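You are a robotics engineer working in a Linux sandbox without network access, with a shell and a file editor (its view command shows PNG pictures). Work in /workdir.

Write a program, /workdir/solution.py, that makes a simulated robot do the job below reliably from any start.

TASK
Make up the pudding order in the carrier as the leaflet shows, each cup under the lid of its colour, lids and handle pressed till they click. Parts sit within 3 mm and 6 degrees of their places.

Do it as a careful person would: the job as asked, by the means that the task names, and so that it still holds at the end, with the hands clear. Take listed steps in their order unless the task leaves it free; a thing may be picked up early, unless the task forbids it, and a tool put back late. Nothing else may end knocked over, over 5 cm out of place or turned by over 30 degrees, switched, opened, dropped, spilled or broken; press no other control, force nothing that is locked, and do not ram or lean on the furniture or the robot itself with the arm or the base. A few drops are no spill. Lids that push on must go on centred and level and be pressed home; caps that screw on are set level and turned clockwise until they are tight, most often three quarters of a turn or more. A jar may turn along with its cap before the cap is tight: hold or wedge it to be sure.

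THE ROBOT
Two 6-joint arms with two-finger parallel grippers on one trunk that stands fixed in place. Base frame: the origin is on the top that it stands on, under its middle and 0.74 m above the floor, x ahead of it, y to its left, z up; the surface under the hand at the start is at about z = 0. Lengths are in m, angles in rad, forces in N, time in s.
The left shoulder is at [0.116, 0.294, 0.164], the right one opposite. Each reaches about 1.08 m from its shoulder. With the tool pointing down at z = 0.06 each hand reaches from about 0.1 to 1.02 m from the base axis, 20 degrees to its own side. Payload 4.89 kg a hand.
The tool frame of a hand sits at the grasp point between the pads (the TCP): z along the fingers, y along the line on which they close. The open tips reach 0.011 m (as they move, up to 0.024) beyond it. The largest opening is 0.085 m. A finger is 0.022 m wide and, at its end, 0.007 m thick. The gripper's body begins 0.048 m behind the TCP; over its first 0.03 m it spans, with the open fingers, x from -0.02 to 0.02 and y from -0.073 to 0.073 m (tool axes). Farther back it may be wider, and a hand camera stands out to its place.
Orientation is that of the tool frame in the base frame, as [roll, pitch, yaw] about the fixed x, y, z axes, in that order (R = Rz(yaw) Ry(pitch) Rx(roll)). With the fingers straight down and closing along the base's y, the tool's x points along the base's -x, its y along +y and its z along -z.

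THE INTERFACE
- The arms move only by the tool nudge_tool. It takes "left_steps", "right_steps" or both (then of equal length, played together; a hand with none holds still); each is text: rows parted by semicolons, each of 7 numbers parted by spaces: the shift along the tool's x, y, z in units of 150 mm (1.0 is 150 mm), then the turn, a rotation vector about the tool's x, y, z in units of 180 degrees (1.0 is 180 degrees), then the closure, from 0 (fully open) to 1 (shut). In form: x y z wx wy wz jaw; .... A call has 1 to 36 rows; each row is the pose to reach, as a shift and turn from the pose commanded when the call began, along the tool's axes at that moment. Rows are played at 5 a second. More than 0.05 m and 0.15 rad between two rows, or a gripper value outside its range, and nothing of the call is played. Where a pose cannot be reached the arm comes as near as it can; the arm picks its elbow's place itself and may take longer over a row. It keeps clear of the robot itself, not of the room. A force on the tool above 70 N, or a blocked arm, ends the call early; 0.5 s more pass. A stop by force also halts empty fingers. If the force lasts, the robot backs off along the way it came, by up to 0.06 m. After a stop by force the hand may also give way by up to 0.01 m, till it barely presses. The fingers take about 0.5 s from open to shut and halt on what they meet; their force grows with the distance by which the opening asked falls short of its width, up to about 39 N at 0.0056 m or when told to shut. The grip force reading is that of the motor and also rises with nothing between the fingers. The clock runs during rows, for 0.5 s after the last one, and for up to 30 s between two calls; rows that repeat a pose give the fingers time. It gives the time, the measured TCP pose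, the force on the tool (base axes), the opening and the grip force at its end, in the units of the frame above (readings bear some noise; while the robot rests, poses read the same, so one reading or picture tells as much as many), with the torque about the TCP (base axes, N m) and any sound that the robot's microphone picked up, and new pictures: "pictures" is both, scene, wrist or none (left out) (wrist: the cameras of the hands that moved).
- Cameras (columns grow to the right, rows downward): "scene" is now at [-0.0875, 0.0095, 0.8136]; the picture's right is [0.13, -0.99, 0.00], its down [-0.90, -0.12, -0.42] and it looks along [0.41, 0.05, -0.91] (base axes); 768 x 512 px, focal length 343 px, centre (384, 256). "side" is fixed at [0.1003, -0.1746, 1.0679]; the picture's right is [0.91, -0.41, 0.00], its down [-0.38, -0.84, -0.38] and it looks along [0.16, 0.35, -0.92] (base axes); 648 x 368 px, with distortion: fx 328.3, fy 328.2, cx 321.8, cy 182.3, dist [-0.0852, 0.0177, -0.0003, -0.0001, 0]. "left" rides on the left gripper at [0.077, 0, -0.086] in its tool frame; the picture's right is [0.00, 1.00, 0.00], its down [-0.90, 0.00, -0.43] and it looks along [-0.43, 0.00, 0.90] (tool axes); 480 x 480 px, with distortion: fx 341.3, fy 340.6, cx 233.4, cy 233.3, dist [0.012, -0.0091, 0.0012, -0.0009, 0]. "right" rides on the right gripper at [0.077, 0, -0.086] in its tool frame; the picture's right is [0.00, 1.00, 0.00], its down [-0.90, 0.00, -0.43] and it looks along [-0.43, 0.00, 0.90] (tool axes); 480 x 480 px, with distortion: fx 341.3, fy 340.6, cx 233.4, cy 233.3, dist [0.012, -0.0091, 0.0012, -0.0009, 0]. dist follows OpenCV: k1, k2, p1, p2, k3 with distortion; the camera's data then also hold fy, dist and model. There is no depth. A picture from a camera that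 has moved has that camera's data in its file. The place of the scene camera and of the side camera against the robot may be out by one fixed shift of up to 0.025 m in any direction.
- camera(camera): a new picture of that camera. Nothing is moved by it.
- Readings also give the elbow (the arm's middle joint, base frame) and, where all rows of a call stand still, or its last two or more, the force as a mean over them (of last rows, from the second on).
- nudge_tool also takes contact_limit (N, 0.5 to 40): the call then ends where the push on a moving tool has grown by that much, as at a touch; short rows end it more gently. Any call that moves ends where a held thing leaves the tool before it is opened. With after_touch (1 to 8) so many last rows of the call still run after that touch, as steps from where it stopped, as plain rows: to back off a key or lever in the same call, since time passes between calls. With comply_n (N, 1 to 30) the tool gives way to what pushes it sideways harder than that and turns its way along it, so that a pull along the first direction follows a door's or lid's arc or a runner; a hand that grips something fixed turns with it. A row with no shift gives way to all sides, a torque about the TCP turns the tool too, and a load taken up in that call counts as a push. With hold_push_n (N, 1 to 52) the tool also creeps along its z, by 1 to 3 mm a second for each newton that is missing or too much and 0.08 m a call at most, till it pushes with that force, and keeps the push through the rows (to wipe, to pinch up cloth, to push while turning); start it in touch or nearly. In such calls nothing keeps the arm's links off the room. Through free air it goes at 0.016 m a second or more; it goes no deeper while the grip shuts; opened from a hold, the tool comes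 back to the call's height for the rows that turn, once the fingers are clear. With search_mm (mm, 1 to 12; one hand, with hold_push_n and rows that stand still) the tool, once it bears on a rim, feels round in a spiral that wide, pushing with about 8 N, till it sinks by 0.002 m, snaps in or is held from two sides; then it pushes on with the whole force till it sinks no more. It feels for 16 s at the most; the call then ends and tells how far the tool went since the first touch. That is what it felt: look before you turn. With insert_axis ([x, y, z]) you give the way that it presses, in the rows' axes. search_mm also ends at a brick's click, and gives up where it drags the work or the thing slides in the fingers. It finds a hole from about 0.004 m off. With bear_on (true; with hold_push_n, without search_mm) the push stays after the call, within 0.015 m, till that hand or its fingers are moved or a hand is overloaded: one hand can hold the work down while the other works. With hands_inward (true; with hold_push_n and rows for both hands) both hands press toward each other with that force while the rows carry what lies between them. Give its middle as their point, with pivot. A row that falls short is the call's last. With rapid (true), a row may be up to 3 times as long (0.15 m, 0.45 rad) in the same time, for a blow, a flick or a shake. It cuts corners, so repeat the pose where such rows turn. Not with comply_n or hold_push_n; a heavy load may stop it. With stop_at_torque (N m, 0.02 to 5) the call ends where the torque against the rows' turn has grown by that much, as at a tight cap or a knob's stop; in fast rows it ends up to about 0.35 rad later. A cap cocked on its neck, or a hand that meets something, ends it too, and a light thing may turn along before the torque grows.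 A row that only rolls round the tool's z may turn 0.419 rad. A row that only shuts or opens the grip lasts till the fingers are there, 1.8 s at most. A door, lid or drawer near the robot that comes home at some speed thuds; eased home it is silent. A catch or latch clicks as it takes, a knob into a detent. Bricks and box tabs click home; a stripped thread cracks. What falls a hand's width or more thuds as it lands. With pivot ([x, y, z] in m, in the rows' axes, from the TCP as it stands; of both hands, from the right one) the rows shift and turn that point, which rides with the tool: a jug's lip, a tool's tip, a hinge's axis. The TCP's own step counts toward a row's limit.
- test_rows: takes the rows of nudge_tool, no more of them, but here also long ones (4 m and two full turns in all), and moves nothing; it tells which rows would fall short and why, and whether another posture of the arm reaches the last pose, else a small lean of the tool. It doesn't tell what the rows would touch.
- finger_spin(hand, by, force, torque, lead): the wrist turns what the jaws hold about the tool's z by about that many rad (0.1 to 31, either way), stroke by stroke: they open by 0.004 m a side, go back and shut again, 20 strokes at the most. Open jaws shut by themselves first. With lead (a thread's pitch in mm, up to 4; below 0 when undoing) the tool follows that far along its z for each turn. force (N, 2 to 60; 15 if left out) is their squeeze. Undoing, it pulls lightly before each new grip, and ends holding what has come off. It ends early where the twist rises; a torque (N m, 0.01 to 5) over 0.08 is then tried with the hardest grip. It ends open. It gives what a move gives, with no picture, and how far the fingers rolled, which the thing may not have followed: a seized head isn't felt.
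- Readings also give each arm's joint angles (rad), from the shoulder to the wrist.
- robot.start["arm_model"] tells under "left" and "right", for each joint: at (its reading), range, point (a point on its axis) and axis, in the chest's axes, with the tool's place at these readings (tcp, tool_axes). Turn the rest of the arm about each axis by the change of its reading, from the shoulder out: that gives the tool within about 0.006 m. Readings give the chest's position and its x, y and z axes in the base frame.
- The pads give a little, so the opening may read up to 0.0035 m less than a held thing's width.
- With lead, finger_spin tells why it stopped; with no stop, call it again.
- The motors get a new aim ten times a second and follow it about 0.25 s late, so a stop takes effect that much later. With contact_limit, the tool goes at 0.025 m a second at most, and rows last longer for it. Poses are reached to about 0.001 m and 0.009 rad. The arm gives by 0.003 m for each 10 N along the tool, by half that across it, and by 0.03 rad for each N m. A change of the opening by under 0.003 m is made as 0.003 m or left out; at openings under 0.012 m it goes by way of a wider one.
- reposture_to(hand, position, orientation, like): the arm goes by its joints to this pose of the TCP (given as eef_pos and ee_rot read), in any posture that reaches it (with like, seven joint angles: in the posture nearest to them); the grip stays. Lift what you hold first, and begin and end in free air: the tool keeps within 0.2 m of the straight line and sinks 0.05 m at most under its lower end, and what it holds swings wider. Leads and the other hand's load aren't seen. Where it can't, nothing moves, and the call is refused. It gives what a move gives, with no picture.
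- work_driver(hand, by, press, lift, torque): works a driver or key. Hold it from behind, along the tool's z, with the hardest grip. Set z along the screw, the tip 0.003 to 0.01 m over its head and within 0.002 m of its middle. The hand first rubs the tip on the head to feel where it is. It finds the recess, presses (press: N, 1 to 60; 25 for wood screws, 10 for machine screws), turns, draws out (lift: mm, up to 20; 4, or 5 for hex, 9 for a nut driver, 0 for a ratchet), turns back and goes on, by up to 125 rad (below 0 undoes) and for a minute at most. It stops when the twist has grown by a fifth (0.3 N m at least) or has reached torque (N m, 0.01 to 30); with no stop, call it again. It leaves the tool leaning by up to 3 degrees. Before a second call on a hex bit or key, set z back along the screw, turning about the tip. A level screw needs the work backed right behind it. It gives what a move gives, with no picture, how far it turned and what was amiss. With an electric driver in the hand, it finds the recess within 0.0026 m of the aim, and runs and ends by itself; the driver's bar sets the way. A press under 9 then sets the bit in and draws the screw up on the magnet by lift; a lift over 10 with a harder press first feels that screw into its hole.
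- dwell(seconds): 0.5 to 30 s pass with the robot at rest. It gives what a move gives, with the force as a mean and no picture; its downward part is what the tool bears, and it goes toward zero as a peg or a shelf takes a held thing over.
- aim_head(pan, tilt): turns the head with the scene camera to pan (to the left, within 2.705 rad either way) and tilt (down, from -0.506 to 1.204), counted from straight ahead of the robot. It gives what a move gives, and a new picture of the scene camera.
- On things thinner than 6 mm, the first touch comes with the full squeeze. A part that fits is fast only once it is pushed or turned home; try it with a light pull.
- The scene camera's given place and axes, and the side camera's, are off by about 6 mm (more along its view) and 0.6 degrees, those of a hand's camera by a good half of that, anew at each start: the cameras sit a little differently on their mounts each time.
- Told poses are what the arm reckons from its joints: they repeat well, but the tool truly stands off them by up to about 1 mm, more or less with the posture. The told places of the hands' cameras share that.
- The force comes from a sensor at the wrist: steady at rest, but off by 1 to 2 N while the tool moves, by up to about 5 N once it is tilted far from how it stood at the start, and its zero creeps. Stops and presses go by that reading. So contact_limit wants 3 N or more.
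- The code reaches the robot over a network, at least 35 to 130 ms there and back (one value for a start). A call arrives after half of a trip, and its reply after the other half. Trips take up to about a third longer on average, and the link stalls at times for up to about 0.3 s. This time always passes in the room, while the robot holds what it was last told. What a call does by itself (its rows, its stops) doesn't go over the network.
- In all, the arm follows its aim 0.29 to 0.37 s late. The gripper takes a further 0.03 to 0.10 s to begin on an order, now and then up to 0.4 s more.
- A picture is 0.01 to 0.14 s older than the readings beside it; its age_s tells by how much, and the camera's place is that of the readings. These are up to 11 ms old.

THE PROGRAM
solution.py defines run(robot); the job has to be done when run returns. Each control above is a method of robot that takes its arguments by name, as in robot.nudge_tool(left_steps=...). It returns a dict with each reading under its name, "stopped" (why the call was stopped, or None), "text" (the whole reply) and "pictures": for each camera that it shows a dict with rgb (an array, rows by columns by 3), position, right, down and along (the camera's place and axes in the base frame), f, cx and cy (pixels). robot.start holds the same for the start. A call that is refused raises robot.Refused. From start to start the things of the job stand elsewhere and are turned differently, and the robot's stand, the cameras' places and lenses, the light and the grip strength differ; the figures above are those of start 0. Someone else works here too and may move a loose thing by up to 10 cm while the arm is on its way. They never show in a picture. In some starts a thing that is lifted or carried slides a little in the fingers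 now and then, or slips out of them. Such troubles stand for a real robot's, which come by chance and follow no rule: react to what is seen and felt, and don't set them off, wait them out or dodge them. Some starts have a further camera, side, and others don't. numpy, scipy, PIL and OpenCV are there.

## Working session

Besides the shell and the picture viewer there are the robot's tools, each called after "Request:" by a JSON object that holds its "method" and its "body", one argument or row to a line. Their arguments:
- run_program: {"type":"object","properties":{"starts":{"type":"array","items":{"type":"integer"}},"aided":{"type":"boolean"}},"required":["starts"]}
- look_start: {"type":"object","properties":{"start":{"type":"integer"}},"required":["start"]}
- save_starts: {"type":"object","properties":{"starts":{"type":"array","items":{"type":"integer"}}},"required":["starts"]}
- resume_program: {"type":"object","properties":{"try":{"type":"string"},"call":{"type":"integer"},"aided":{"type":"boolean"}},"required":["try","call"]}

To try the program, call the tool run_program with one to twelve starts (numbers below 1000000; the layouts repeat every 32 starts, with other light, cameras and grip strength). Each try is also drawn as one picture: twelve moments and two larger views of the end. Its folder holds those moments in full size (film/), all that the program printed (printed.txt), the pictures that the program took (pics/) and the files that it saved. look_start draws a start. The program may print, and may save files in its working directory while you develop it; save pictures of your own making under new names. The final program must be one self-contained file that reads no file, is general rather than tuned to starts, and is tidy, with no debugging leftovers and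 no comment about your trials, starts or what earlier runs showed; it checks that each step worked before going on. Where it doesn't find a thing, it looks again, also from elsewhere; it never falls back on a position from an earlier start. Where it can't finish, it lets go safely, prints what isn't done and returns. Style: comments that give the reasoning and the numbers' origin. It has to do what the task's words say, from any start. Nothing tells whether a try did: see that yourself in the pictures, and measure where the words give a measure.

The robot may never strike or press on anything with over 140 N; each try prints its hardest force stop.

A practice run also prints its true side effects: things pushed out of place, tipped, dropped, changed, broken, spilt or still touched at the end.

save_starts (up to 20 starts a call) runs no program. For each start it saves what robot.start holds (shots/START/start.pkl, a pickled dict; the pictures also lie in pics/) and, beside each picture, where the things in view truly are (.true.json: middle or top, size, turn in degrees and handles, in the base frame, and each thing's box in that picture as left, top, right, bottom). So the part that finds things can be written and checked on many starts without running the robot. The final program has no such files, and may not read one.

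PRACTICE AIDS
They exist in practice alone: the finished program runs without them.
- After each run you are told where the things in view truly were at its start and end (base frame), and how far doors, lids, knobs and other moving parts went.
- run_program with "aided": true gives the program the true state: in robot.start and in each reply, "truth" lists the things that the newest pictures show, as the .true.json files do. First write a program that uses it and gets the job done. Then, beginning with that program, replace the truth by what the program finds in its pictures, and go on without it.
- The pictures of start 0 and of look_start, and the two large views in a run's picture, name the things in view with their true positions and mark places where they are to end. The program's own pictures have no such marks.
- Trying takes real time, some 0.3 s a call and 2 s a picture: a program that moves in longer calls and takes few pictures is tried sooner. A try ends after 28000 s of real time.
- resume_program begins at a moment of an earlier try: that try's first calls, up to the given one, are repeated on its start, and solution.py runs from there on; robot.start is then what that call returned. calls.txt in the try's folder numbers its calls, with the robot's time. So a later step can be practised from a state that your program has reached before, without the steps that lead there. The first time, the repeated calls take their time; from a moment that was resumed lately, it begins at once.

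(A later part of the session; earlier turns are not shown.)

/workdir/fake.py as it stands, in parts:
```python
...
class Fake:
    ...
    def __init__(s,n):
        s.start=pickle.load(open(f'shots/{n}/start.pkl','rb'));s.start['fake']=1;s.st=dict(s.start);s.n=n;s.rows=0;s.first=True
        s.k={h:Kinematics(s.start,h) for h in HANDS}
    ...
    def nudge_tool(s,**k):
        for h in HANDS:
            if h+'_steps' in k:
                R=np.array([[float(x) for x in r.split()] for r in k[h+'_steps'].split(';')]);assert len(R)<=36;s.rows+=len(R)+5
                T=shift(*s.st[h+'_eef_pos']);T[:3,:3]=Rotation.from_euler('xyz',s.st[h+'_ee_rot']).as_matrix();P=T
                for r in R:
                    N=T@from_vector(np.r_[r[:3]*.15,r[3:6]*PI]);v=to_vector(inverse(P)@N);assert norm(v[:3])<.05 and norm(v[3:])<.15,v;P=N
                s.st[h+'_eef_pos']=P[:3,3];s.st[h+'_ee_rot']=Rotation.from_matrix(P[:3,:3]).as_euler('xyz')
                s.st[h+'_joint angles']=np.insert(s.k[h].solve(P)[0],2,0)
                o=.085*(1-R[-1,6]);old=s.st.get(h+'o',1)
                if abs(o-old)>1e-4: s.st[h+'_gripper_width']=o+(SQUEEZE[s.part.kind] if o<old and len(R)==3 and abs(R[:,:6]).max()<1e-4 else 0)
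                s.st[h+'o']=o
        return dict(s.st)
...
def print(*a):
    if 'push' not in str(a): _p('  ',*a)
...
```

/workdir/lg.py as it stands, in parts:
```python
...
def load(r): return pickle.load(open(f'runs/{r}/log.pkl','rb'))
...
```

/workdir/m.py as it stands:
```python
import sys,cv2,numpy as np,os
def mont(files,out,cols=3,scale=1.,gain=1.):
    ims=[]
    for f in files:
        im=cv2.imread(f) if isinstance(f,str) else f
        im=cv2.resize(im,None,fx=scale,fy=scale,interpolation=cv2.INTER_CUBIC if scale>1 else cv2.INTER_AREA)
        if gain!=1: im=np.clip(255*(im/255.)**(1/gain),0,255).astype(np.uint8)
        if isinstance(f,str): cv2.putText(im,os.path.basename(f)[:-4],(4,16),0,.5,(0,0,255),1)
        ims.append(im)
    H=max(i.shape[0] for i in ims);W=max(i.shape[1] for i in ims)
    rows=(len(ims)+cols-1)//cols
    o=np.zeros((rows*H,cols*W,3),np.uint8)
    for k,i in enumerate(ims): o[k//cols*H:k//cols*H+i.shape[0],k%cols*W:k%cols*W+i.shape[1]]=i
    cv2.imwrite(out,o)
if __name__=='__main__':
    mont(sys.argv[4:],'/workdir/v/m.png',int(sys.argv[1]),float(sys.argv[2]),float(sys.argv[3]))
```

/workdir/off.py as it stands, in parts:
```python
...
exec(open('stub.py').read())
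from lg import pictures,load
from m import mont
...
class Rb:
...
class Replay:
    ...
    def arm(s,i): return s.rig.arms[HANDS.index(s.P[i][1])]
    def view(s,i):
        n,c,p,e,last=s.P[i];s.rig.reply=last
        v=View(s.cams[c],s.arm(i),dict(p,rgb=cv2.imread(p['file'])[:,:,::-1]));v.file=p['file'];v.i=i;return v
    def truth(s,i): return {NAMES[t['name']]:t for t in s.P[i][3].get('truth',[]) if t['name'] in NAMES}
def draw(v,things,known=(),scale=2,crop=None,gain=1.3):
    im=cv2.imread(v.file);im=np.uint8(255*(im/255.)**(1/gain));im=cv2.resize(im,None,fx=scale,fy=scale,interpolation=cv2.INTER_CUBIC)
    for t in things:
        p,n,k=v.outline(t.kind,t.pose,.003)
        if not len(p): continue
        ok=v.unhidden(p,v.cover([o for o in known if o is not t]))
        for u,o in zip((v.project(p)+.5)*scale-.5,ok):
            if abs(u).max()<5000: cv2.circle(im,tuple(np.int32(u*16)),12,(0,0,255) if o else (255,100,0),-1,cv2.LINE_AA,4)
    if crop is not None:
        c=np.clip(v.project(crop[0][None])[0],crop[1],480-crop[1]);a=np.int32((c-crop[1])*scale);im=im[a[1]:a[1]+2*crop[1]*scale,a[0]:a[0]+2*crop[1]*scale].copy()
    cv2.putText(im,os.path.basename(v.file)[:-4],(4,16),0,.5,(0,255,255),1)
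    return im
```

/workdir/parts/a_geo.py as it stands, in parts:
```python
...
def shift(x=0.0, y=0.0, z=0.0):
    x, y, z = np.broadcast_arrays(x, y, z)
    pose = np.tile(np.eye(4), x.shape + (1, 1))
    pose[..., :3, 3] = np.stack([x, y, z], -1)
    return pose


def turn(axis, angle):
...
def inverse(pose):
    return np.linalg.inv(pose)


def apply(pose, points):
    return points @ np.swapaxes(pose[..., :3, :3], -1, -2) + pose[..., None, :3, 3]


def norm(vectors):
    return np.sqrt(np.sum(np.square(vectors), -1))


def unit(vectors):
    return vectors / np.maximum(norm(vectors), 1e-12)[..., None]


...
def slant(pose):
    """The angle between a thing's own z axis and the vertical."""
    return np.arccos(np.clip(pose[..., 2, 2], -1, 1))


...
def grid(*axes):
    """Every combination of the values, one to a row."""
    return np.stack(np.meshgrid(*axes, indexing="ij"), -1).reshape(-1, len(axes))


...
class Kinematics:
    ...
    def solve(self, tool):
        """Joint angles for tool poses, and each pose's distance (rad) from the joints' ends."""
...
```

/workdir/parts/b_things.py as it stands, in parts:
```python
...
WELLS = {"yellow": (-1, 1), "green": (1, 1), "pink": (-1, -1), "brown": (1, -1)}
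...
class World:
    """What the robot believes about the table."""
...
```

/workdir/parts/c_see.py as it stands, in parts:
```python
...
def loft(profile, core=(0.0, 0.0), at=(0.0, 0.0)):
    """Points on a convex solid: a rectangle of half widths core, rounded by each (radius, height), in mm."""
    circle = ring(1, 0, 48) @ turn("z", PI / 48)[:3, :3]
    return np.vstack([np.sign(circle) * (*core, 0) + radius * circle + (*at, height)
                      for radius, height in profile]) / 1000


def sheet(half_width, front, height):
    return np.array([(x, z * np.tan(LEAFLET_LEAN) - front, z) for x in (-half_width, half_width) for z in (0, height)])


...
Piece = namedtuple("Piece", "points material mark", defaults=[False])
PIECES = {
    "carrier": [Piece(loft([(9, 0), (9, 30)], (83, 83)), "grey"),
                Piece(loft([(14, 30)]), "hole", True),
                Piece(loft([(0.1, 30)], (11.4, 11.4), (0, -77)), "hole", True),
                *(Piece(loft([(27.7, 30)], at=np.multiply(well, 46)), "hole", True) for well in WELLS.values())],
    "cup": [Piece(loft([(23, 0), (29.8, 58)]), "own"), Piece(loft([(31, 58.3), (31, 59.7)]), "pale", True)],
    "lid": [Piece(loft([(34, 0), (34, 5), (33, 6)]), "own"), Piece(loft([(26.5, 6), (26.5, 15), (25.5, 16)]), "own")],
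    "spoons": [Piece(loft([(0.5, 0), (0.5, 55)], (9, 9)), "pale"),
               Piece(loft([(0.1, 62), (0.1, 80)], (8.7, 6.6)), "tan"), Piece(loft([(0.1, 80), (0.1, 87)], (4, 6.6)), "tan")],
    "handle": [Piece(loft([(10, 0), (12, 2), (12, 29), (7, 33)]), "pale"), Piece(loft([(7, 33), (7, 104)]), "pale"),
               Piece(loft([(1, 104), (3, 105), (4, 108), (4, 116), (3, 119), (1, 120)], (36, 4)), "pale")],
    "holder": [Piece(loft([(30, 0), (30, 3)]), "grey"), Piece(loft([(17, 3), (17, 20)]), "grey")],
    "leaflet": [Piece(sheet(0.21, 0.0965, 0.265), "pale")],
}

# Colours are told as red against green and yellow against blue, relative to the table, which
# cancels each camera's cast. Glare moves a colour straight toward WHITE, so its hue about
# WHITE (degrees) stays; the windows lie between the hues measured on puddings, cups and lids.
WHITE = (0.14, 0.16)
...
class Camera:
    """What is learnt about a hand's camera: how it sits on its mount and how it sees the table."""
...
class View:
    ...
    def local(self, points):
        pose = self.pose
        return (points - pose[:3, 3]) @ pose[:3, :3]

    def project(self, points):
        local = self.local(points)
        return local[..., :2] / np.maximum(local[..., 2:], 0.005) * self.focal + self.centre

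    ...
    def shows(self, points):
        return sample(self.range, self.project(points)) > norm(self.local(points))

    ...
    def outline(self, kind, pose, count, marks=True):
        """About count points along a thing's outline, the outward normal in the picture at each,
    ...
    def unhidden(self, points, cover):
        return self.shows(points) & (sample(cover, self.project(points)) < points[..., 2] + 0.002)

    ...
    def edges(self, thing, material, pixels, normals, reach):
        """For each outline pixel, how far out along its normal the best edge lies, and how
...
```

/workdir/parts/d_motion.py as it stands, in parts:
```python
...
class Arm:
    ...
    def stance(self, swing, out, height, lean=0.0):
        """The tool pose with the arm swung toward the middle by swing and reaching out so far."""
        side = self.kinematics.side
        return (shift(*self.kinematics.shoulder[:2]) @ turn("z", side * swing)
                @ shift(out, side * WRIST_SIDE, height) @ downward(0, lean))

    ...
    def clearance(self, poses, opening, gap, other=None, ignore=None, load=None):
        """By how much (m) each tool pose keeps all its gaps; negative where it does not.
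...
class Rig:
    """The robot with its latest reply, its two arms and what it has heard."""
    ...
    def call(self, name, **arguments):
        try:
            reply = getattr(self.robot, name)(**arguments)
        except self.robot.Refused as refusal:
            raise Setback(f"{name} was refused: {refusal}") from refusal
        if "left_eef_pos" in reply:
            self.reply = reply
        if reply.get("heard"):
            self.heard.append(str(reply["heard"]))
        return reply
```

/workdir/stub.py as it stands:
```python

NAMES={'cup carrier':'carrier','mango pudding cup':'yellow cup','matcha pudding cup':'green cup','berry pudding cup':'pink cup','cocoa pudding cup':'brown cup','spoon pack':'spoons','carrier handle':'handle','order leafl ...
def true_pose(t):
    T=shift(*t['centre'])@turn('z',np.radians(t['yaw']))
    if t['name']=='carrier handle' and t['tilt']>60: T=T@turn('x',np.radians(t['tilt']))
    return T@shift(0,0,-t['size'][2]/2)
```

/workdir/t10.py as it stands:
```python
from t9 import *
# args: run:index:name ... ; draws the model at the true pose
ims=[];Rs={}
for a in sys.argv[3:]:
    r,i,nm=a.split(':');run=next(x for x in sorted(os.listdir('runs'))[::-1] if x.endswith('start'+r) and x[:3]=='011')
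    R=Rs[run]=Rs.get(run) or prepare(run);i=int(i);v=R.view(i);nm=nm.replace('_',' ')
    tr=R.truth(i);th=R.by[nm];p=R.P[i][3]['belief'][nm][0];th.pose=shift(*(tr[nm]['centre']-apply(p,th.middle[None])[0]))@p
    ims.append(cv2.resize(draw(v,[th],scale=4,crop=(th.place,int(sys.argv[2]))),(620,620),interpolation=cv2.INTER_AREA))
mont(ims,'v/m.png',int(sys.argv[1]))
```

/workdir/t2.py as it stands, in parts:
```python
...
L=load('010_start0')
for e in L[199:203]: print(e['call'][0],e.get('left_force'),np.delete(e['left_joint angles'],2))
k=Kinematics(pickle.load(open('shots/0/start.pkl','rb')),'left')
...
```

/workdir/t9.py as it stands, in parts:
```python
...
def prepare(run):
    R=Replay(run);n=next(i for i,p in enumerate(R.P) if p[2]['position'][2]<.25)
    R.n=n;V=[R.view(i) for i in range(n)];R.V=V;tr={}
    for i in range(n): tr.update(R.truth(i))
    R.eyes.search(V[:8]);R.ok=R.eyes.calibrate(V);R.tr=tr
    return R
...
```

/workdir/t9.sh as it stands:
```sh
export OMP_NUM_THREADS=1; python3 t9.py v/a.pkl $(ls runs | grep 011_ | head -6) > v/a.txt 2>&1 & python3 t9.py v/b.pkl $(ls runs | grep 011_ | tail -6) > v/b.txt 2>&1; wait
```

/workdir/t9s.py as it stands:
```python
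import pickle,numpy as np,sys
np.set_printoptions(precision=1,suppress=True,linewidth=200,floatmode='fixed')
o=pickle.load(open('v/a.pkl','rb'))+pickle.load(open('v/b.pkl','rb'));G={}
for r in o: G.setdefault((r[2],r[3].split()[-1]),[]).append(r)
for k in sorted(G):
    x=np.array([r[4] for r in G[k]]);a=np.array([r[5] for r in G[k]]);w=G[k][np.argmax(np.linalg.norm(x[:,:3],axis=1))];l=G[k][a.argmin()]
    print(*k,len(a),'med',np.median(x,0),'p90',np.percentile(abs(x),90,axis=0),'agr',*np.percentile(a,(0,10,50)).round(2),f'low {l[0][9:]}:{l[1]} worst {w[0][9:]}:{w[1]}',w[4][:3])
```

View /workdir/v/m.png

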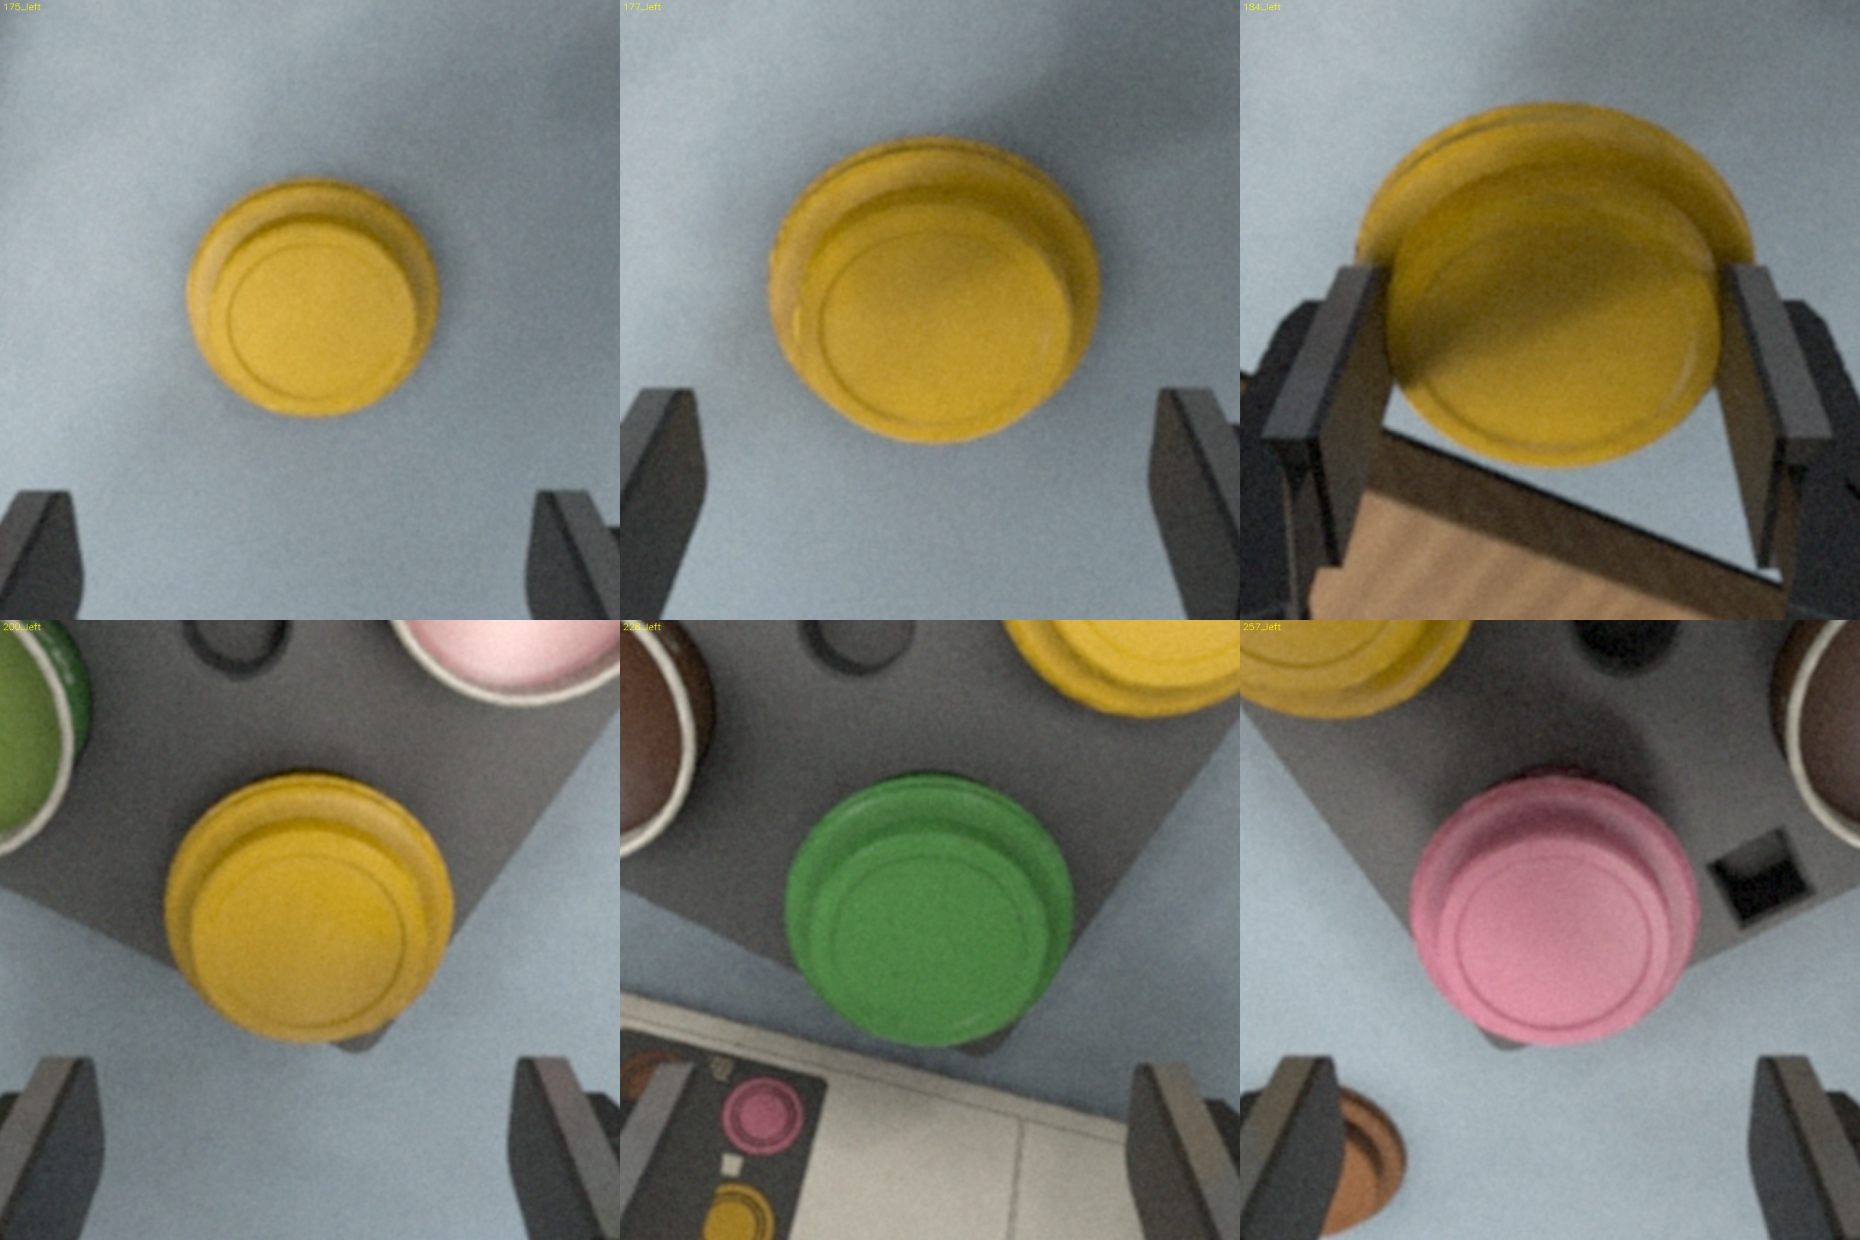

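```bash
cd /workdir && sed -i 's/v.outline(t.kind,t.pose,.003)/v.outline(t.kind,t.pose,400 if t.kind=="carrier" else 120)/' off.py && cat > t11.py <<'E'
# collect edge points at the true poses, per piece
from t9 import *
out=[]
for run in sys.argv[2:]:
    R=prepare(run);E=R.eyes;W=R.world;R.V=None
    for i in range(len(R.P)):
        v=R.view(i);e=R.P[i][3];tr=R.truth(i);al={}
        for nm,t in tr.items():
            th=R.by[nm];p=e['belief'][nm][0] if i>=R.n else None
            if th.kind=='leaflet': continue
            if p is None or e['belief'][nm][1] is None:
                if t['tilt']>1 and not(th.kind=='handle' and t['centre'][2]<.014): continue
                p=true_pose(t)
            elif abs(np.degrees(slant(p))-t['tilt'])>1: continue
            th.pose=shift(*(t['centre']-apply(p,th.middle[None])[0]))@p;al[nm]=th
        for nm,th in al.items():
            if norm(v.local(th.place))>.42: continue
            cover=v.cover([o for o in al.values() if o is not th]+[W.leaflet])
            pts,nr,mat=v.outline(th.kind,th.pose,200 if th.kind=='carrier' else 80);ok=v.unhidden(pts,cover)
            if ok.sum()<20: continue
            loc=apply(inverse(th.pose),pts)
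            for m in set(mat[ok]):
                c=ok&(mat==m);px=v.project(pts[c]);miss,w=v.edges(th,m,px,nr[c],int(np.clip(.8/norm(v.local(th.place)),3,7)))
                # the plane through the camera and the edge, in the thing's frame
                u=px+nr[c]*miss[:,None];n3=np.c_[nr[c]*v.focal,-np.sum(nr[c]*(u-v.centre),1)];T=inverse(th.pose)@v.pose
                n3=unit(n3)@T[:3,:3].T;out.append((th.kind,m,'held' if e.get('belief',{}).get(nm,(0,None))[1] is not None else 'free',loc[c],n3,n3@T[:3,3],w,norm(v.local(pts[c]))))
pickle.dump(out,open(sys.argv[1],'wb'))
E
sed 's/t9.py/t11.py/g' t9.sh > t11.sh; sh t11.sh; tail -3 v/a.txt; cat > t12.py <<'E'
from off import *
from scipy.optimize import least_squares
O=pickle.load(open('v/a.pkl','rb'))+pickle.load(open('v/b.pkl','rb'))
def run(kind,mat,sel,f,x0,sig=2):
    D=[np.concatenate(c) for c in zip(*[o[3:] for o in O if o[0]==kind and o[1]==mat])];loc,n,d,w,rg=D
    k=np.flatnonzero(sel(loc*1000)&(w>.3));k=k[::max(1,len(k)//4000)];loc,n,d,w,rg=[a[k] for a in D]
    res=lambda x:((n@f(*x).T).max(1)-d)*1000
    s=least_squares(lambda x:np.r_[res(x)*.2/np.maximum(rg,.15),(x-x0)/sig],np.array(x0,float),loss='cauchy',f_scale=.6)
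    print(kind,mat,len(k),np.array(x0),'->',s.x,'mad',np.median(abs(res(np.array(x0)))).round(2),np.median(abs(res(s.x))).round(2))
A=lambda l:l[:,0]<1e9;r=lambda l:np.hypot(l[:,0],l[:,1])
run('carrier','grey',A,lambda h,c,z0,z1,h0:np.vstack([loft([(c,z0)],(h0-c,h0-c)),loft([(c,z1)],(h-c,h-c))]),[92,9,0,30,92])
run('carrier','hole',lambda l:r(l)<20,lambda a,z:loft([(a,z)]),[14,30])
run('carrier','hole',lambda l:(l[:,0]>15)&(l[:,1]>15),lambda a,z,x,y:loft([(a,z)],at=(x,y)),[27.7,30,46,46])
run('carrier','hole',lambda l:(abs(l[:,0])<13)&(l[:,1]<-60),lambda a,b,y,z:loft([(.1,z)],(a,b),(0,y)),[11.4,11.4,-77,30])
run('cup','own',A,lambda a,b,z:loft([(a,z),(b,58)]),[23,29.8,0])
run('cup','pale',A,lambda a,z0,z1:loft([(a,z0),(a,z1)]),[31,58.3,59.7])
run('lid','own',lambda l:r(l)>30,lambda a,z0,z1:loft([(a,z0),(a,z1)]),[34,0,5.5])
run('lid','own',lambda l:r(l)<30,lambda a,z1:loft([(a,6),(a,z1)]),[26.3,15.5])
run('spoons','pale',A,lambda a,b,z0,z1:loft([(.5,z0),(.5,z1)],(a,b)),[9,9,0,55])
run('spoons','tan',A,lambda a,b,z0,z1,c,z2:np.vstack([loft([(.1,z0),(.1,z1)],(a,b)),loft([(.1,z2)],(c,b))]),[8.7,6.6,62,80,4,87])
run('handle','pale',lambda l:l[:,2]<33.5,lambda a,b,z0,z1,z2:loft([(b,z0),(a,z1),(a,z2),(7,33)]),[12,10,0,2,29])
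run('handle','pale',lambda l:(l[:,2]>35)&(l[:,2]<100),lambda a:loft([(a,20),(a,120)]),[7])
run('handle','pale',lambda l:l[:,2]>104.2,lambda x,y,c,z0,z1:loft([(0,z0),(.7*c,z0+.3*c),(c,z0+c),(c,z1-c),(.7*c,z1-.3*c),(0,z1)],(x-c,y-c)),[40,8,3,104,120])
run('holder','grey',lambda l:r(l)>25,lambda a,z:loft([(a,0),(a,z)]),[30,3])
E
python3 t12.py
```

```text
carrier grey 4898 [92  9  0 30 92] -> [92.    8.79  0.67 30.22 91.92] mad 0.42 0.4
carrier hole 4533 [14 30] -> [13.74 29.42] mad 0.5 0.48
carrier hole 3353 [27.7 30.  46.  46. ] -> [27.62 29.95 45.91 46.05] mad 0.4 0.39
carrier hole 3110 [ 11.4  11.4 -77.   30. ] -> [ 11.13  11.2  -76.89  30.26] mad 0.57 0.57
cup own 5933 [23.  29.8  0. ] -> [23.   29.69  4.4 ] mad 0.73 0.41
cup pale 4882 [31.  58.3 59.7] -> [30.9  58.14 59.66] mad 0.42 0.4
lid own 4433 [34.   0.   5.5] -> [33.42  3.69  0.12] mad 0.88 0.42
lid own 3105 [26.3 15.5] -> [25.09 16.28] mad 0.42 0.34
spoons pale 1855 [ 9  9  0 55] -> [ 8.58  8.63  1.47 54.9 ] mad 0.65 0.57
spoons tan 1359 [ 8.7  6.6 62.  80.   4.  87. ] -> [ 8.18  6.32 63.45 82.38  3.88 88.06] mad 0.74 0.61
handle pale 710 [12 10  0  2 29] -> [11.56 11.94  0.44  2.   25.81] mad 0.57 0.48
handle pale 933 [7] -> [6.95] mad 0.37 0.38
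handle pale 2309 [ 40   8   3 104 120] -> [ 39.85   8.07   4.88 104.2  119.84] mad 0.62 0.44
holder grey 1111 [30  3] -> [29.96  4.31] mad 0.38 0.31
```

```bash
cd /workdir && python3 - <<'E'
s=open('parts/c_see.py').read()
a=s.index("PIECES = {");b=s.index("# Colours are told")
s=s[:a]+'''PIECES = {
    "carrier": [Piece(loft([(8.8, 0.5), (8.8, 30)], (83.2, 83.2)), "grey"),
                Piece(loft([(13.8, 30)]), "hole", True),
                Piece(loft([(0.1, 30)], (11.1, 11.1), (0, -77)), "hole", True),
                *(Piece(loft([(27.6, 30)], at=np.multiply(well, 46)), "hole", True) for well in WELLS.values())],
    "cup": [Piece(loft([(20.5, 0), (23, 4.4), (29.7, 58)]), "own"),
            Piece(loft([(30.9, 58.2), (30.9, 59.7)]), "pale", True)],
    "lid": [Piece(loft([(33.4, 0), (33.4, 3.7), (32, 5.5)]), "own"),
            Piece(loft([(26.5, 6), (25.8, 15), (24.8, 16.2)]), "own")],
    "spoons": [Piece(loft([(0.5, 1), (0.5, 55)], (8.6, 8.6)), "pale"),
               Piece(np.vstack([loft([(0.1, 63.5), (0.1, 82.4)], (8.2, 6.3)), loft([(0.1, 88)], (3.9, 6.3))]), "tan")],
    "handle": [Piece(loft([(11.6, 0.5), (11.6, 26), (7, 33)]), "pale"), Piece(loft([(7, 33), (7, 104)]), "pale"),
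               Piece(loft([(0, 104), (3.5, 105.5), (5, 109), (5, 115), (3.5, 118.5), (0, 120)], (35, 3)), "pale")],
    "holder": [Piece(loft([(30, 0), (30, 4)]), "grey"), Piece(loft([(17, 4), (17, 20)]), "grey")],
    "leaflet": [Piece(sheet(0.21, 0.0965, 0.265), "pale")],
}

'''+s[b:]
open('parts/c_see.py','w').write(s)
E
python3 t10.py 4 110 33:21:yellow_cup 33:22:yellow_cup 33:46:yellow_lid 33:49:yellow_lid 33:21:spoons 33:74:handle 33:75:handle 33:76:handle 45:68:spoons 45:69:spoons 45:70:spoons 45:82:handle; python3 -c "
import cv2;i=cv2.imread('/workdir/v/m.png');cv2.imwrite('/workdir/v/m.png',cv2.resize(i,None,fx=.75,fy=.75,interpolation=cv2.INTER_AREA))"
```

```text
(no output)
```

View /workdir/v/m.png

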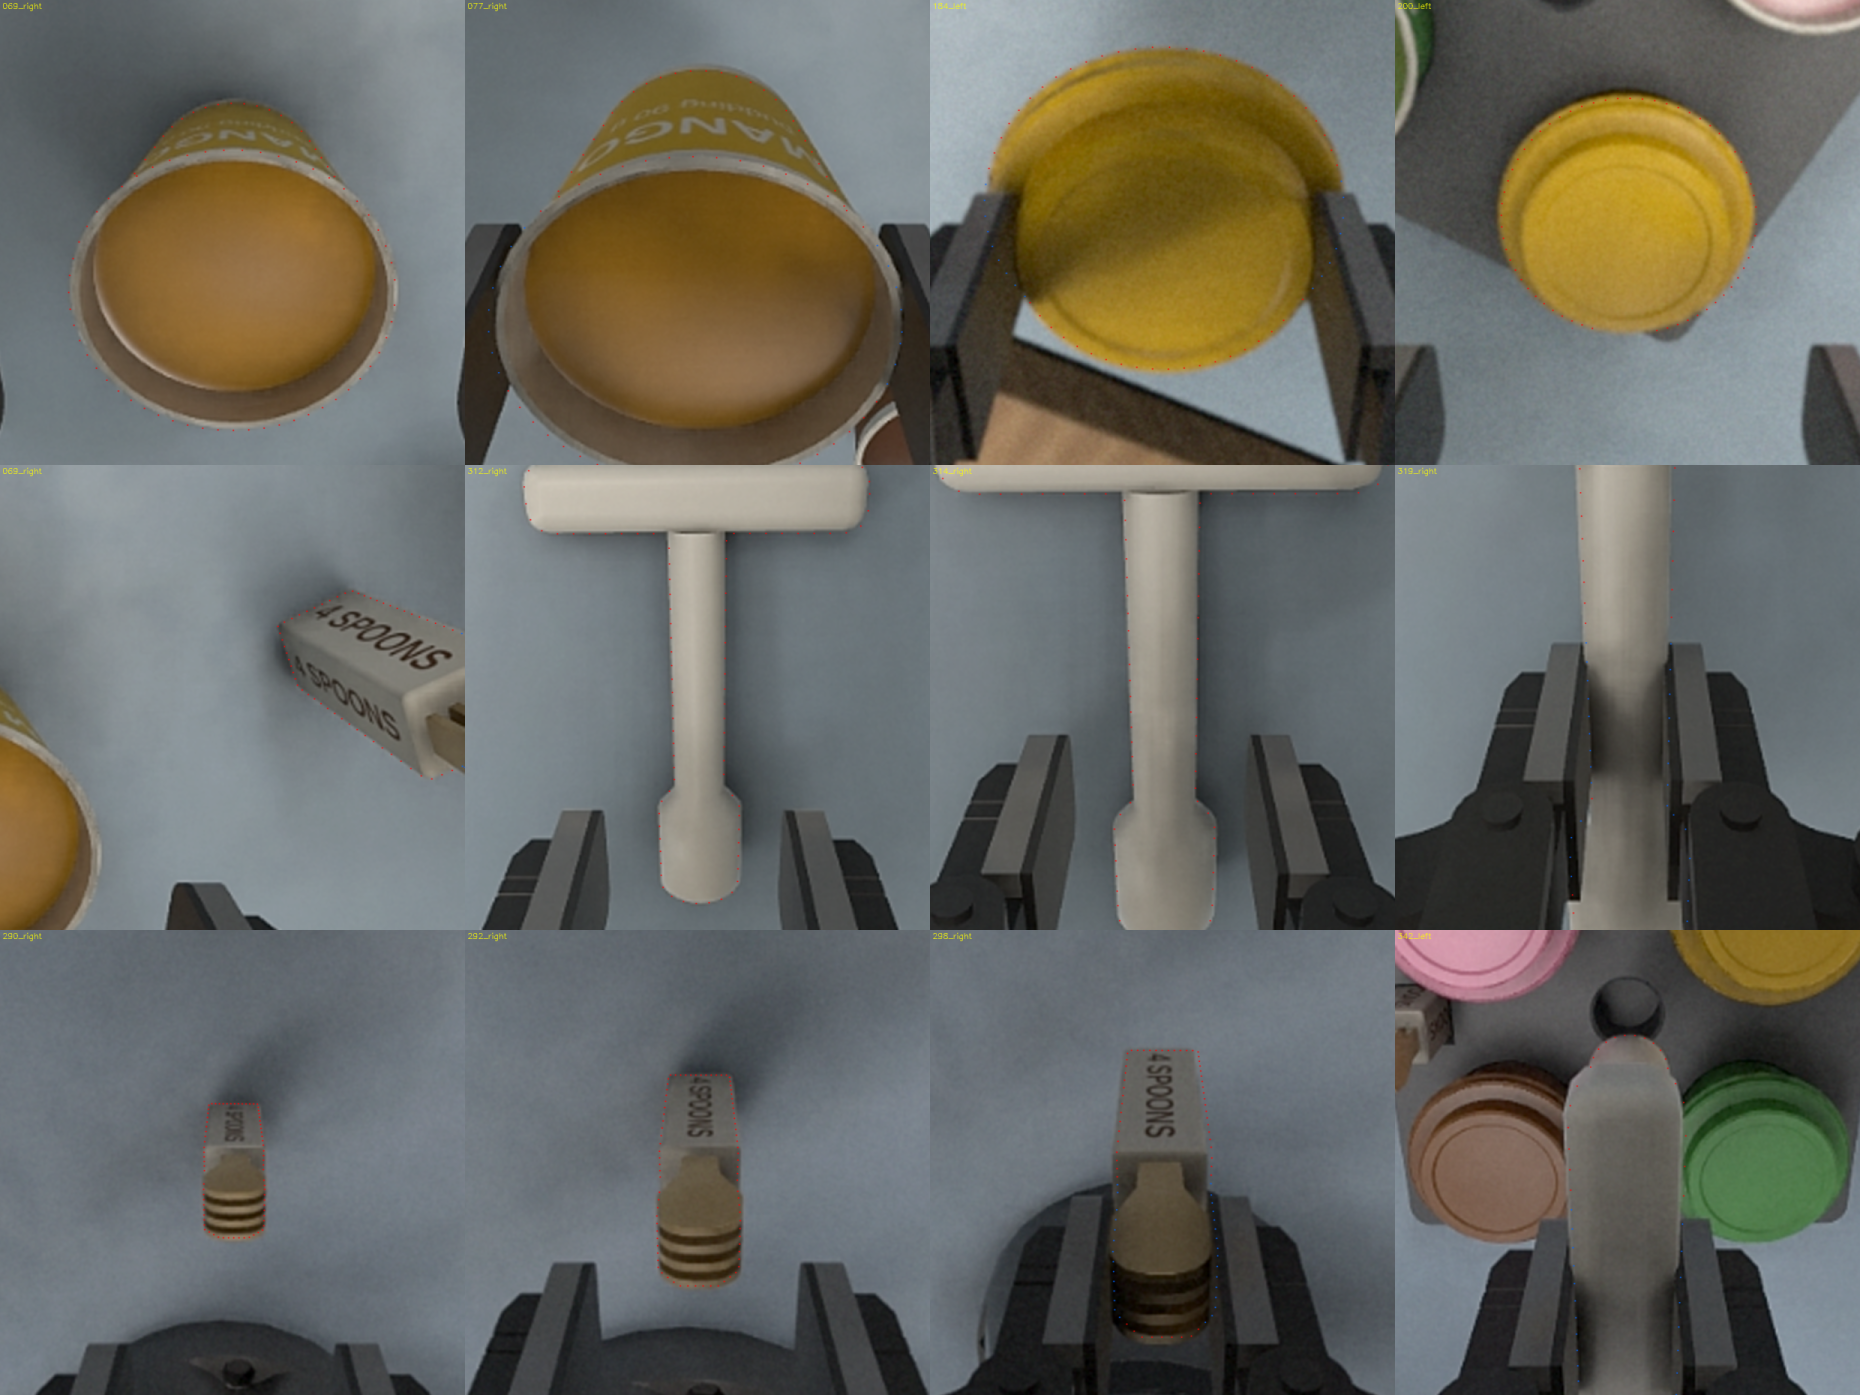

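```bash
cd /workdir && sh t9.sh; python3 t9s.py | grep -v "^carr\|survey [chl]"
```

```text
held cup 135 med [ 0.1  0.1 -0.1  0.5  0.0] p90 [1.2 1.1 1.1 1.2 0.0] agr 0.44 0.64 0.72 low 33:42 worst 38:45 [-1.8  1.0  2.0]
held handle 55 med [ 0.0 -0.1 -0.6  0.4  0.0] p90 [1.8 0.9 2.3 1.8 0.7] agr 0.09 0.23 0.52 low 62:81 worst 32:77 [-37.1   0.8   9.4]
held lid 132 med [ 0.2  0.0 -0.7  0.5  0.0] p90 [1.0 0.8 1.2 1.2 0.0] agr 0.41 0.58 0.65 low 32:47 worst 45:60 [ 1.6 -0.5 -1.1]
held spoons 33 med [-0.3  0.0 -0.1  0.6 -0.0] p90 [2.5 1.0 2.8 1.6 0.3] agr 0.4 0.46 0.7 low 45:70 worst 37:72 [-3.1 -0.7  3.1]
seated cup 45 med [-0.1 -0.2  0.5  0.5 -0.4] p90 [1.0 1.1 1.0 0.8 3.7] agr 0.71 0.75 0.79 low 39:43 worst 32:37 [ 1.7 -1.3  0.9]
seated handle 11 med [-0.5  0.1  1.1  0.9 -0.2] p90 [1.6 1.8 2.5 1.5 0.4] agr 0.71 0.72 0.77 low 38:89 worst 60:80 [-2.6 -1.0  2.7]
seated lid 44 med [ 0.1 -0.0 -0.7  2.3 -4.7] p90 [1.0 1.0 1.2 2.8 7.1] agr 0.66 0.74 0.78 low 32:49 worst 47:75 [ 0.2  1.0 -1.9]
seated spoons 11 med [1.1 0.8 1.0 2.5 0.1] p90 [3.5 2.1 3.2 4.3 0.9] agr 0.62 0.66 0.71 low 33:73 worst 39:73 [ 4.4 -0.5  3.0]
survey spoons 11 med [-0.4 -0.1 -0.0  0.0 -1.0] p90 [1.5 0.7 0.1 0.0 3.6] agr 0.48 0.51 0.53 low 32:-1 worst 45:-1 [-2.0  0.0  0.0]
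table cup 93 med [-0.0  0.1 -0.0  0.0  0.0] p90 [1.0 1.0 0.1 0.0 0.0] agr 0.04 0.66 0.75 low 52:27 worst 52:27 [ 78.3 -45.1   0.1]
table handle 22 med [-0.4 -0.2  0.6  1.1  0.0] p90 [1.9 0.8 5.1 4.1 0.5] agr 0.48 0.56 0.65 low 32:75 worst 39:75 [-2.7 -0.3  6.2]
table lid 88 med [ 0.0  0.1 -0.0  0.0  0.0] p90 [0.9 0.8 0.1 0.0 0.0] agr 0.77 0.78 0.8 low 33:51 worst 45:51 [ 1.3 -0.9 -0.1]
table spoons 21 med [-0.6  0.3 -0.0  0.0 -0.3] p90 [1.5 1.2 0.2 0.0 1.8] agr 0.45 0.47 0.53 low 40:68 worst 62:68 [-1.7  1.3 -0.0]
```

```bash
cd /workdir && python3 - <<'E'
import pickle,numpy as np
np.set_printoptions(precision=1,suppress=True)
o=pickle.load(open('v/a.pkl','rb'))+pickle.load(open('v/b.pkl','rb'))
last=None
for r in o:
    if r[2]=='held' and r[3]=='handle':
        if r[0]!=last: print('\n',r[0][9:],end=' ')
        last=r[0];print(f'{r[1]}:{r[5]:.2f}',r[4][[0,2,3]],end=' ')
E
python3 t10.py 4 235 32:76:handle 32:77:handle 32:78:handle 32:79:handle 62:80:handle 62:81:handle 62:82:handle 62:83:handle; python3 -c "
import cv2;i=cv2.imread('/workdir/v/m.png');cv2.imwrite('/workdir/v/m.png',cv2.resize(i,None,fx=.7,fy=.7,interpolation=cv2.INTER_AREA))"
```

```text
 32 76:0.39 [ 0.6 -2.5  1.7] 77:0.36 [-37.1   9.4   4.2] 81:0.35 [ 0.2 -0.8  0.7] 82:0.62 [ 0.5 -0.6  0.4] 83:0.57 [ 0.7 -0.3  0.3] 
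 33 76:0.52 [ 0.  -0.4  0.4] 77:0.20 [ 0.1  0.5 -0.4] 81:0.41 [-0.4 -0.7  0.4] 82:0.70 [ 1.  -3.5  0.5] 83:0.63 [ 0.2 -2.9  0.5] 
 37 76:0.45 [-0.5  1.1 -0.3] 77:0.19 [ 0.  -0.2  0.4] 81:0.49 [ 0.1 -0.6  0.3] 82:0.56 [-0.1 -1.4  0.2] 83:0.44 [-0.1 -1.   0.3] 
 38 81:0.42 [-0.7 -0.2  0.5] 82:0.44 [ 0.5 -0.4  0.2] 86:0.52 [-2.6  1.8  1.8] 87:0.69 [ 1.   0.  -0.2] 88:0.54 [-1.6  1.5  1.8] 
 39 76:0.53 [ 0.1 -1.   0.5] 77:0.23 [0.1 2.6 1.7] 81:0.46 [ 0.7 -0.   0.2] 82:0.64 [ 1.3 -0.9  0.2] 83:0.60 [-1.3  1.2  2.1] 
 40 76:0.65 [ 0.1 -1.   0.3] 77:0.32 [-0.  -0.9  0.3] 81:0.39 [-0.7  0.   0.2] 82:0.56 [ 0.8 -1.5  0.5] 83:0.47 [ 1.9 -1.9  0.6] 
 45 76:0.58 [-0.1 -0.7  0.4] 77:0.38 [ 0.9 -0.7 -0.2] 81:0.36 [-0.2  0.5  1.7] 82:0.68 [ 0.9 -0.7 -0.4] 83:0.60 [ 1.1 -1.1  0.1] 
 47 84:0.60 [ 0.3 -0.4  1. ] 85:0.23 [-0.  -0.6  0.4] 89:0.40 [-2.7 -1.   1.3] 90:0.70 [ 0.1 -0.6 -0.3] 91:0.59 [ 0.  -0.8  0. ] 
 54 76:0.52 [-0.3 -0.8  2.1] 77:0.18 [-35.3  11.4  14.1] 81:0.43 [-0.8 -0.4  0.4] 82:0.64 [ 0.8 -1.7  0.2] 83:0.68 [-2.9  1.2  2. ] 
 60 72:0.53 [-0.7  0.3 -0.9] 73:0.15 [-0.2  0.4 -0.7] 77:0.45 [-1.6 -0.7  0.2] 78:0.69 [ 0.8 -1.9  0.2] 79:0.61 [ 0.7 -1.6  0.2] 
 62 76:0.55 [-0.  -0.6  0.4] 77:0.31 [-0.  -0.6  0.6] 81:0.09 [-0.2 -1.2  1.2] 82:0.71 [ 1.4 -0.9  0.1] 83:0.65 [ 1.1 -0.6  0.1] 
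```

View /workdir/v/m.png

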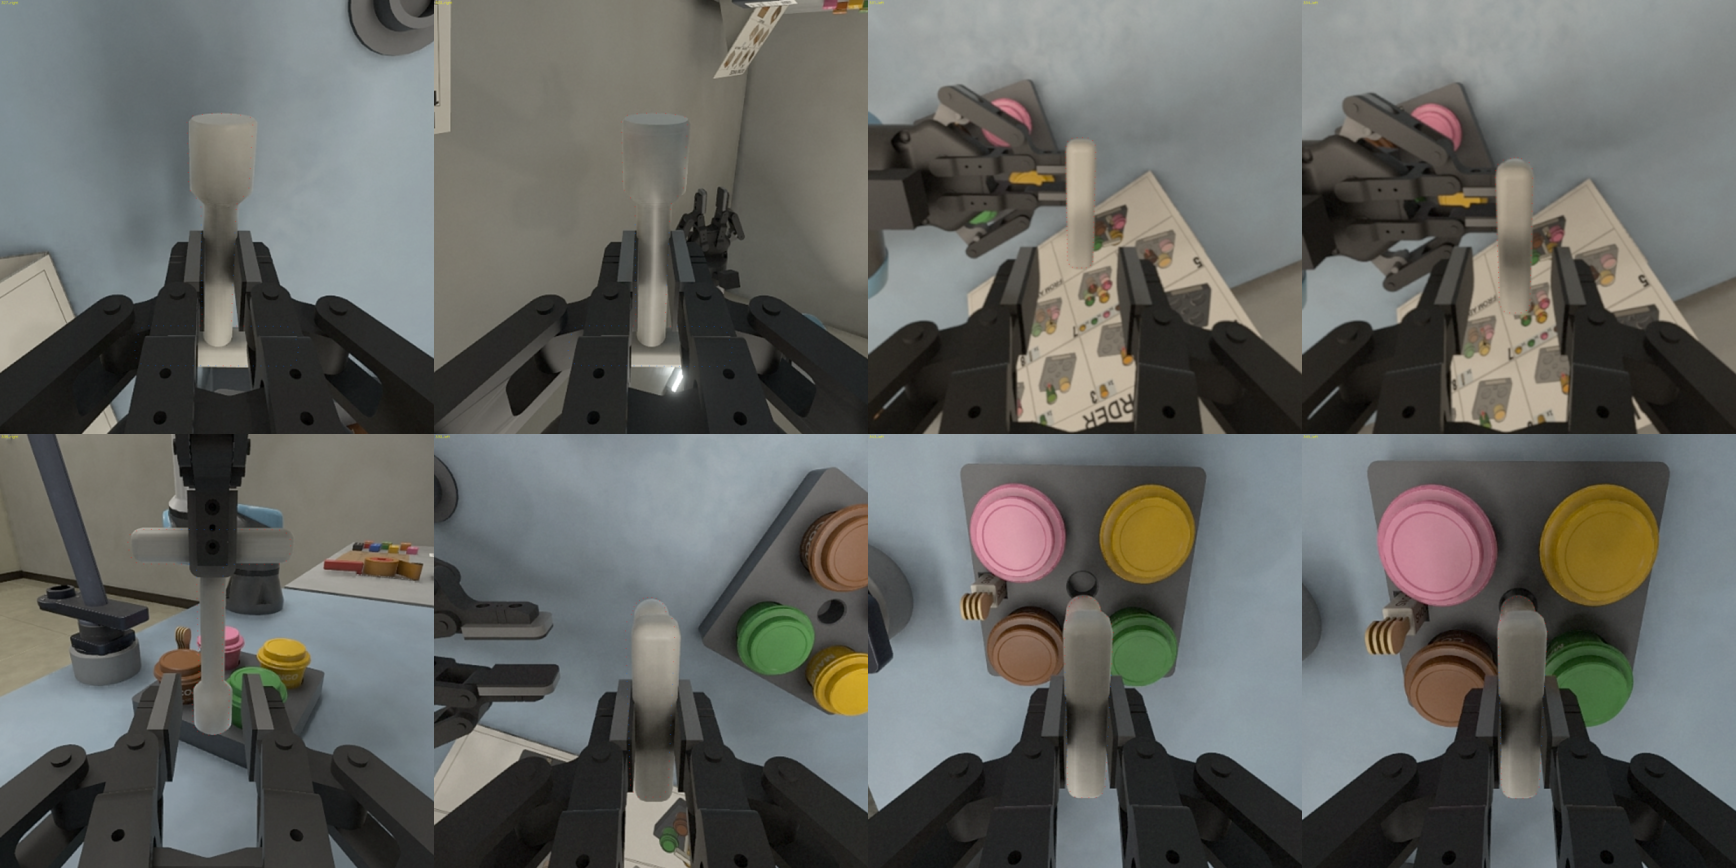

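```bash
cd /workdir && cat > t13.py <<'E'
from off import *
S=[pickle.load(open(f'shots/{n}/start.pkl','rb')) for n in range(32)]
print('swing',np.array([[s['left_joint angles'][0],s['right_joint angles'][0]] for s in S]).T)
print('z',np.array([[s['left_eef_pos'][2],s['right_eef_pos'][2]] for s in S]).min(0))
st=S[0];W=World();rig=Rig(Rb(st),W);rig.reply=dict(st)
CAM=inverse(rig.arms[0].pose)@View(Camera(),rig.arms[0],st['pictures']['left']).told
def put(arm,T):
    rig.reply[arm.hand+'_eef_pos']=T[:3,3];rig.reply[arm.hand+'_ee_rot']=Rotation.from_matrix(T[:3,:3]).as_euler('xyz');rig.reply[arm.hand+'_joint angles']=np.insert(arm.kinematics.solve(T)[0],2,0)
def fv(arm,T):
    put(arm,T);C=T@CAM;return View(Camera(),arm,dict(st['pictures']['left'],position=C[:3,3],right=C[:3,0],down=C[:3,1],along=C[:3,2]))
xs,ys=np.arange(0,.62,.01),np.arange(-.62,.63,.01);G=grid(xs,ys,[.03]).reshape(len(xs),len(ys),3)
def cov(rounds):
    n=0
    for sw,sts in rounds:
        for a in rig.arms:
            for out,h,lean,side in sts:
                T=a.stance(sw,out,h)@turn('x',side*a.kinematics.side)@turn('y',lean)
                if a.clearance(T[None],.085,.012)[0]<0: print('bad',sw,out,h,lean,side);continue
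                n=n+fv(a,T).shows(G)
            put(a,a.stance(min(sw,0),.4,.42))
    im=np.array([(0,0,200),(0,160,255),(0,200,0),(0,120,0)],np.uint8)[np.minimum(n,3)][::-1,::-1]
    return cv2.copyMakeBorder(cv2.resize(im,None,fx=4,fy=4,interpolation=cv2.INTER_NEAREST),4,4,4,4,0)
A=eval(sys.argv[1]);B=eval(sys.argv[2]);ims=[]
for sw in(-.5,0,.5):
    ims+=[cov([(sw,A)]),cov([(sw,A),(.65,B)]),cov([(sw,A),(.65,B),(-.5,B)])]
mont(ims,'v/m.png',3)
E
python3 t13.py "[(.38,.42,.7,0),(.5,.36,.85,.3),(.36,.45,.3,-.5),(.36,.45,.3,.5)]" "[(.38,.42,.7,0),(.45,.42,.25,0)]"
```

```text
swing [[-0.42  0.   -0.06 -0.21  0.46 -0.09 -0.03 -0.18  0.02  0.31  0.46 -0.24  0.17  0.42 -0.05  0.15 -0.27  0.23 -0.23  0.34  0.35 -0.22  0.32 -0.1  -0.06 -0.08  0.43  0.45  0.04  0.17  0.29  0.26]
 [ 0.47  0.31  0.16  0.32 -0.31  0.24  0.23  0.2   0.23 -0.27 -0.27  0.35 -0.04 -0.42  0.32  0.07  0.32  0.02  0.34 -0.13 -0.28  0.31 -0.26  0.3   0.3   0.34 -0.33 -0.39  0.19 -0.17 -0.14 -0.14]]
z [0.25 0.25]
bad -0.5 0.5 0.36 0.85 0.3
bad -0.5 0.5 0.36 0.85 0.3
bad -0.5 0.5 0.36 0.85 0.3
bad -0.5 0.5 0.36 0.85 0.3
bad -0.5 0.5 0.36 0.85 0.3
bad -0.5 0.5 0.36 0.85 0.3
bad 0 0.5 0.36 0.85 0.3
bad 0 0.5 0.36 0.85 0.3
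bad 0 0.5 0.36 0.85 0.3
bad 0 0.5 0.36 0.85 0.3
bad 0 0.5 0.36 0.85 0.3
bad 0 0.5 0.36 0.85 0.3
```

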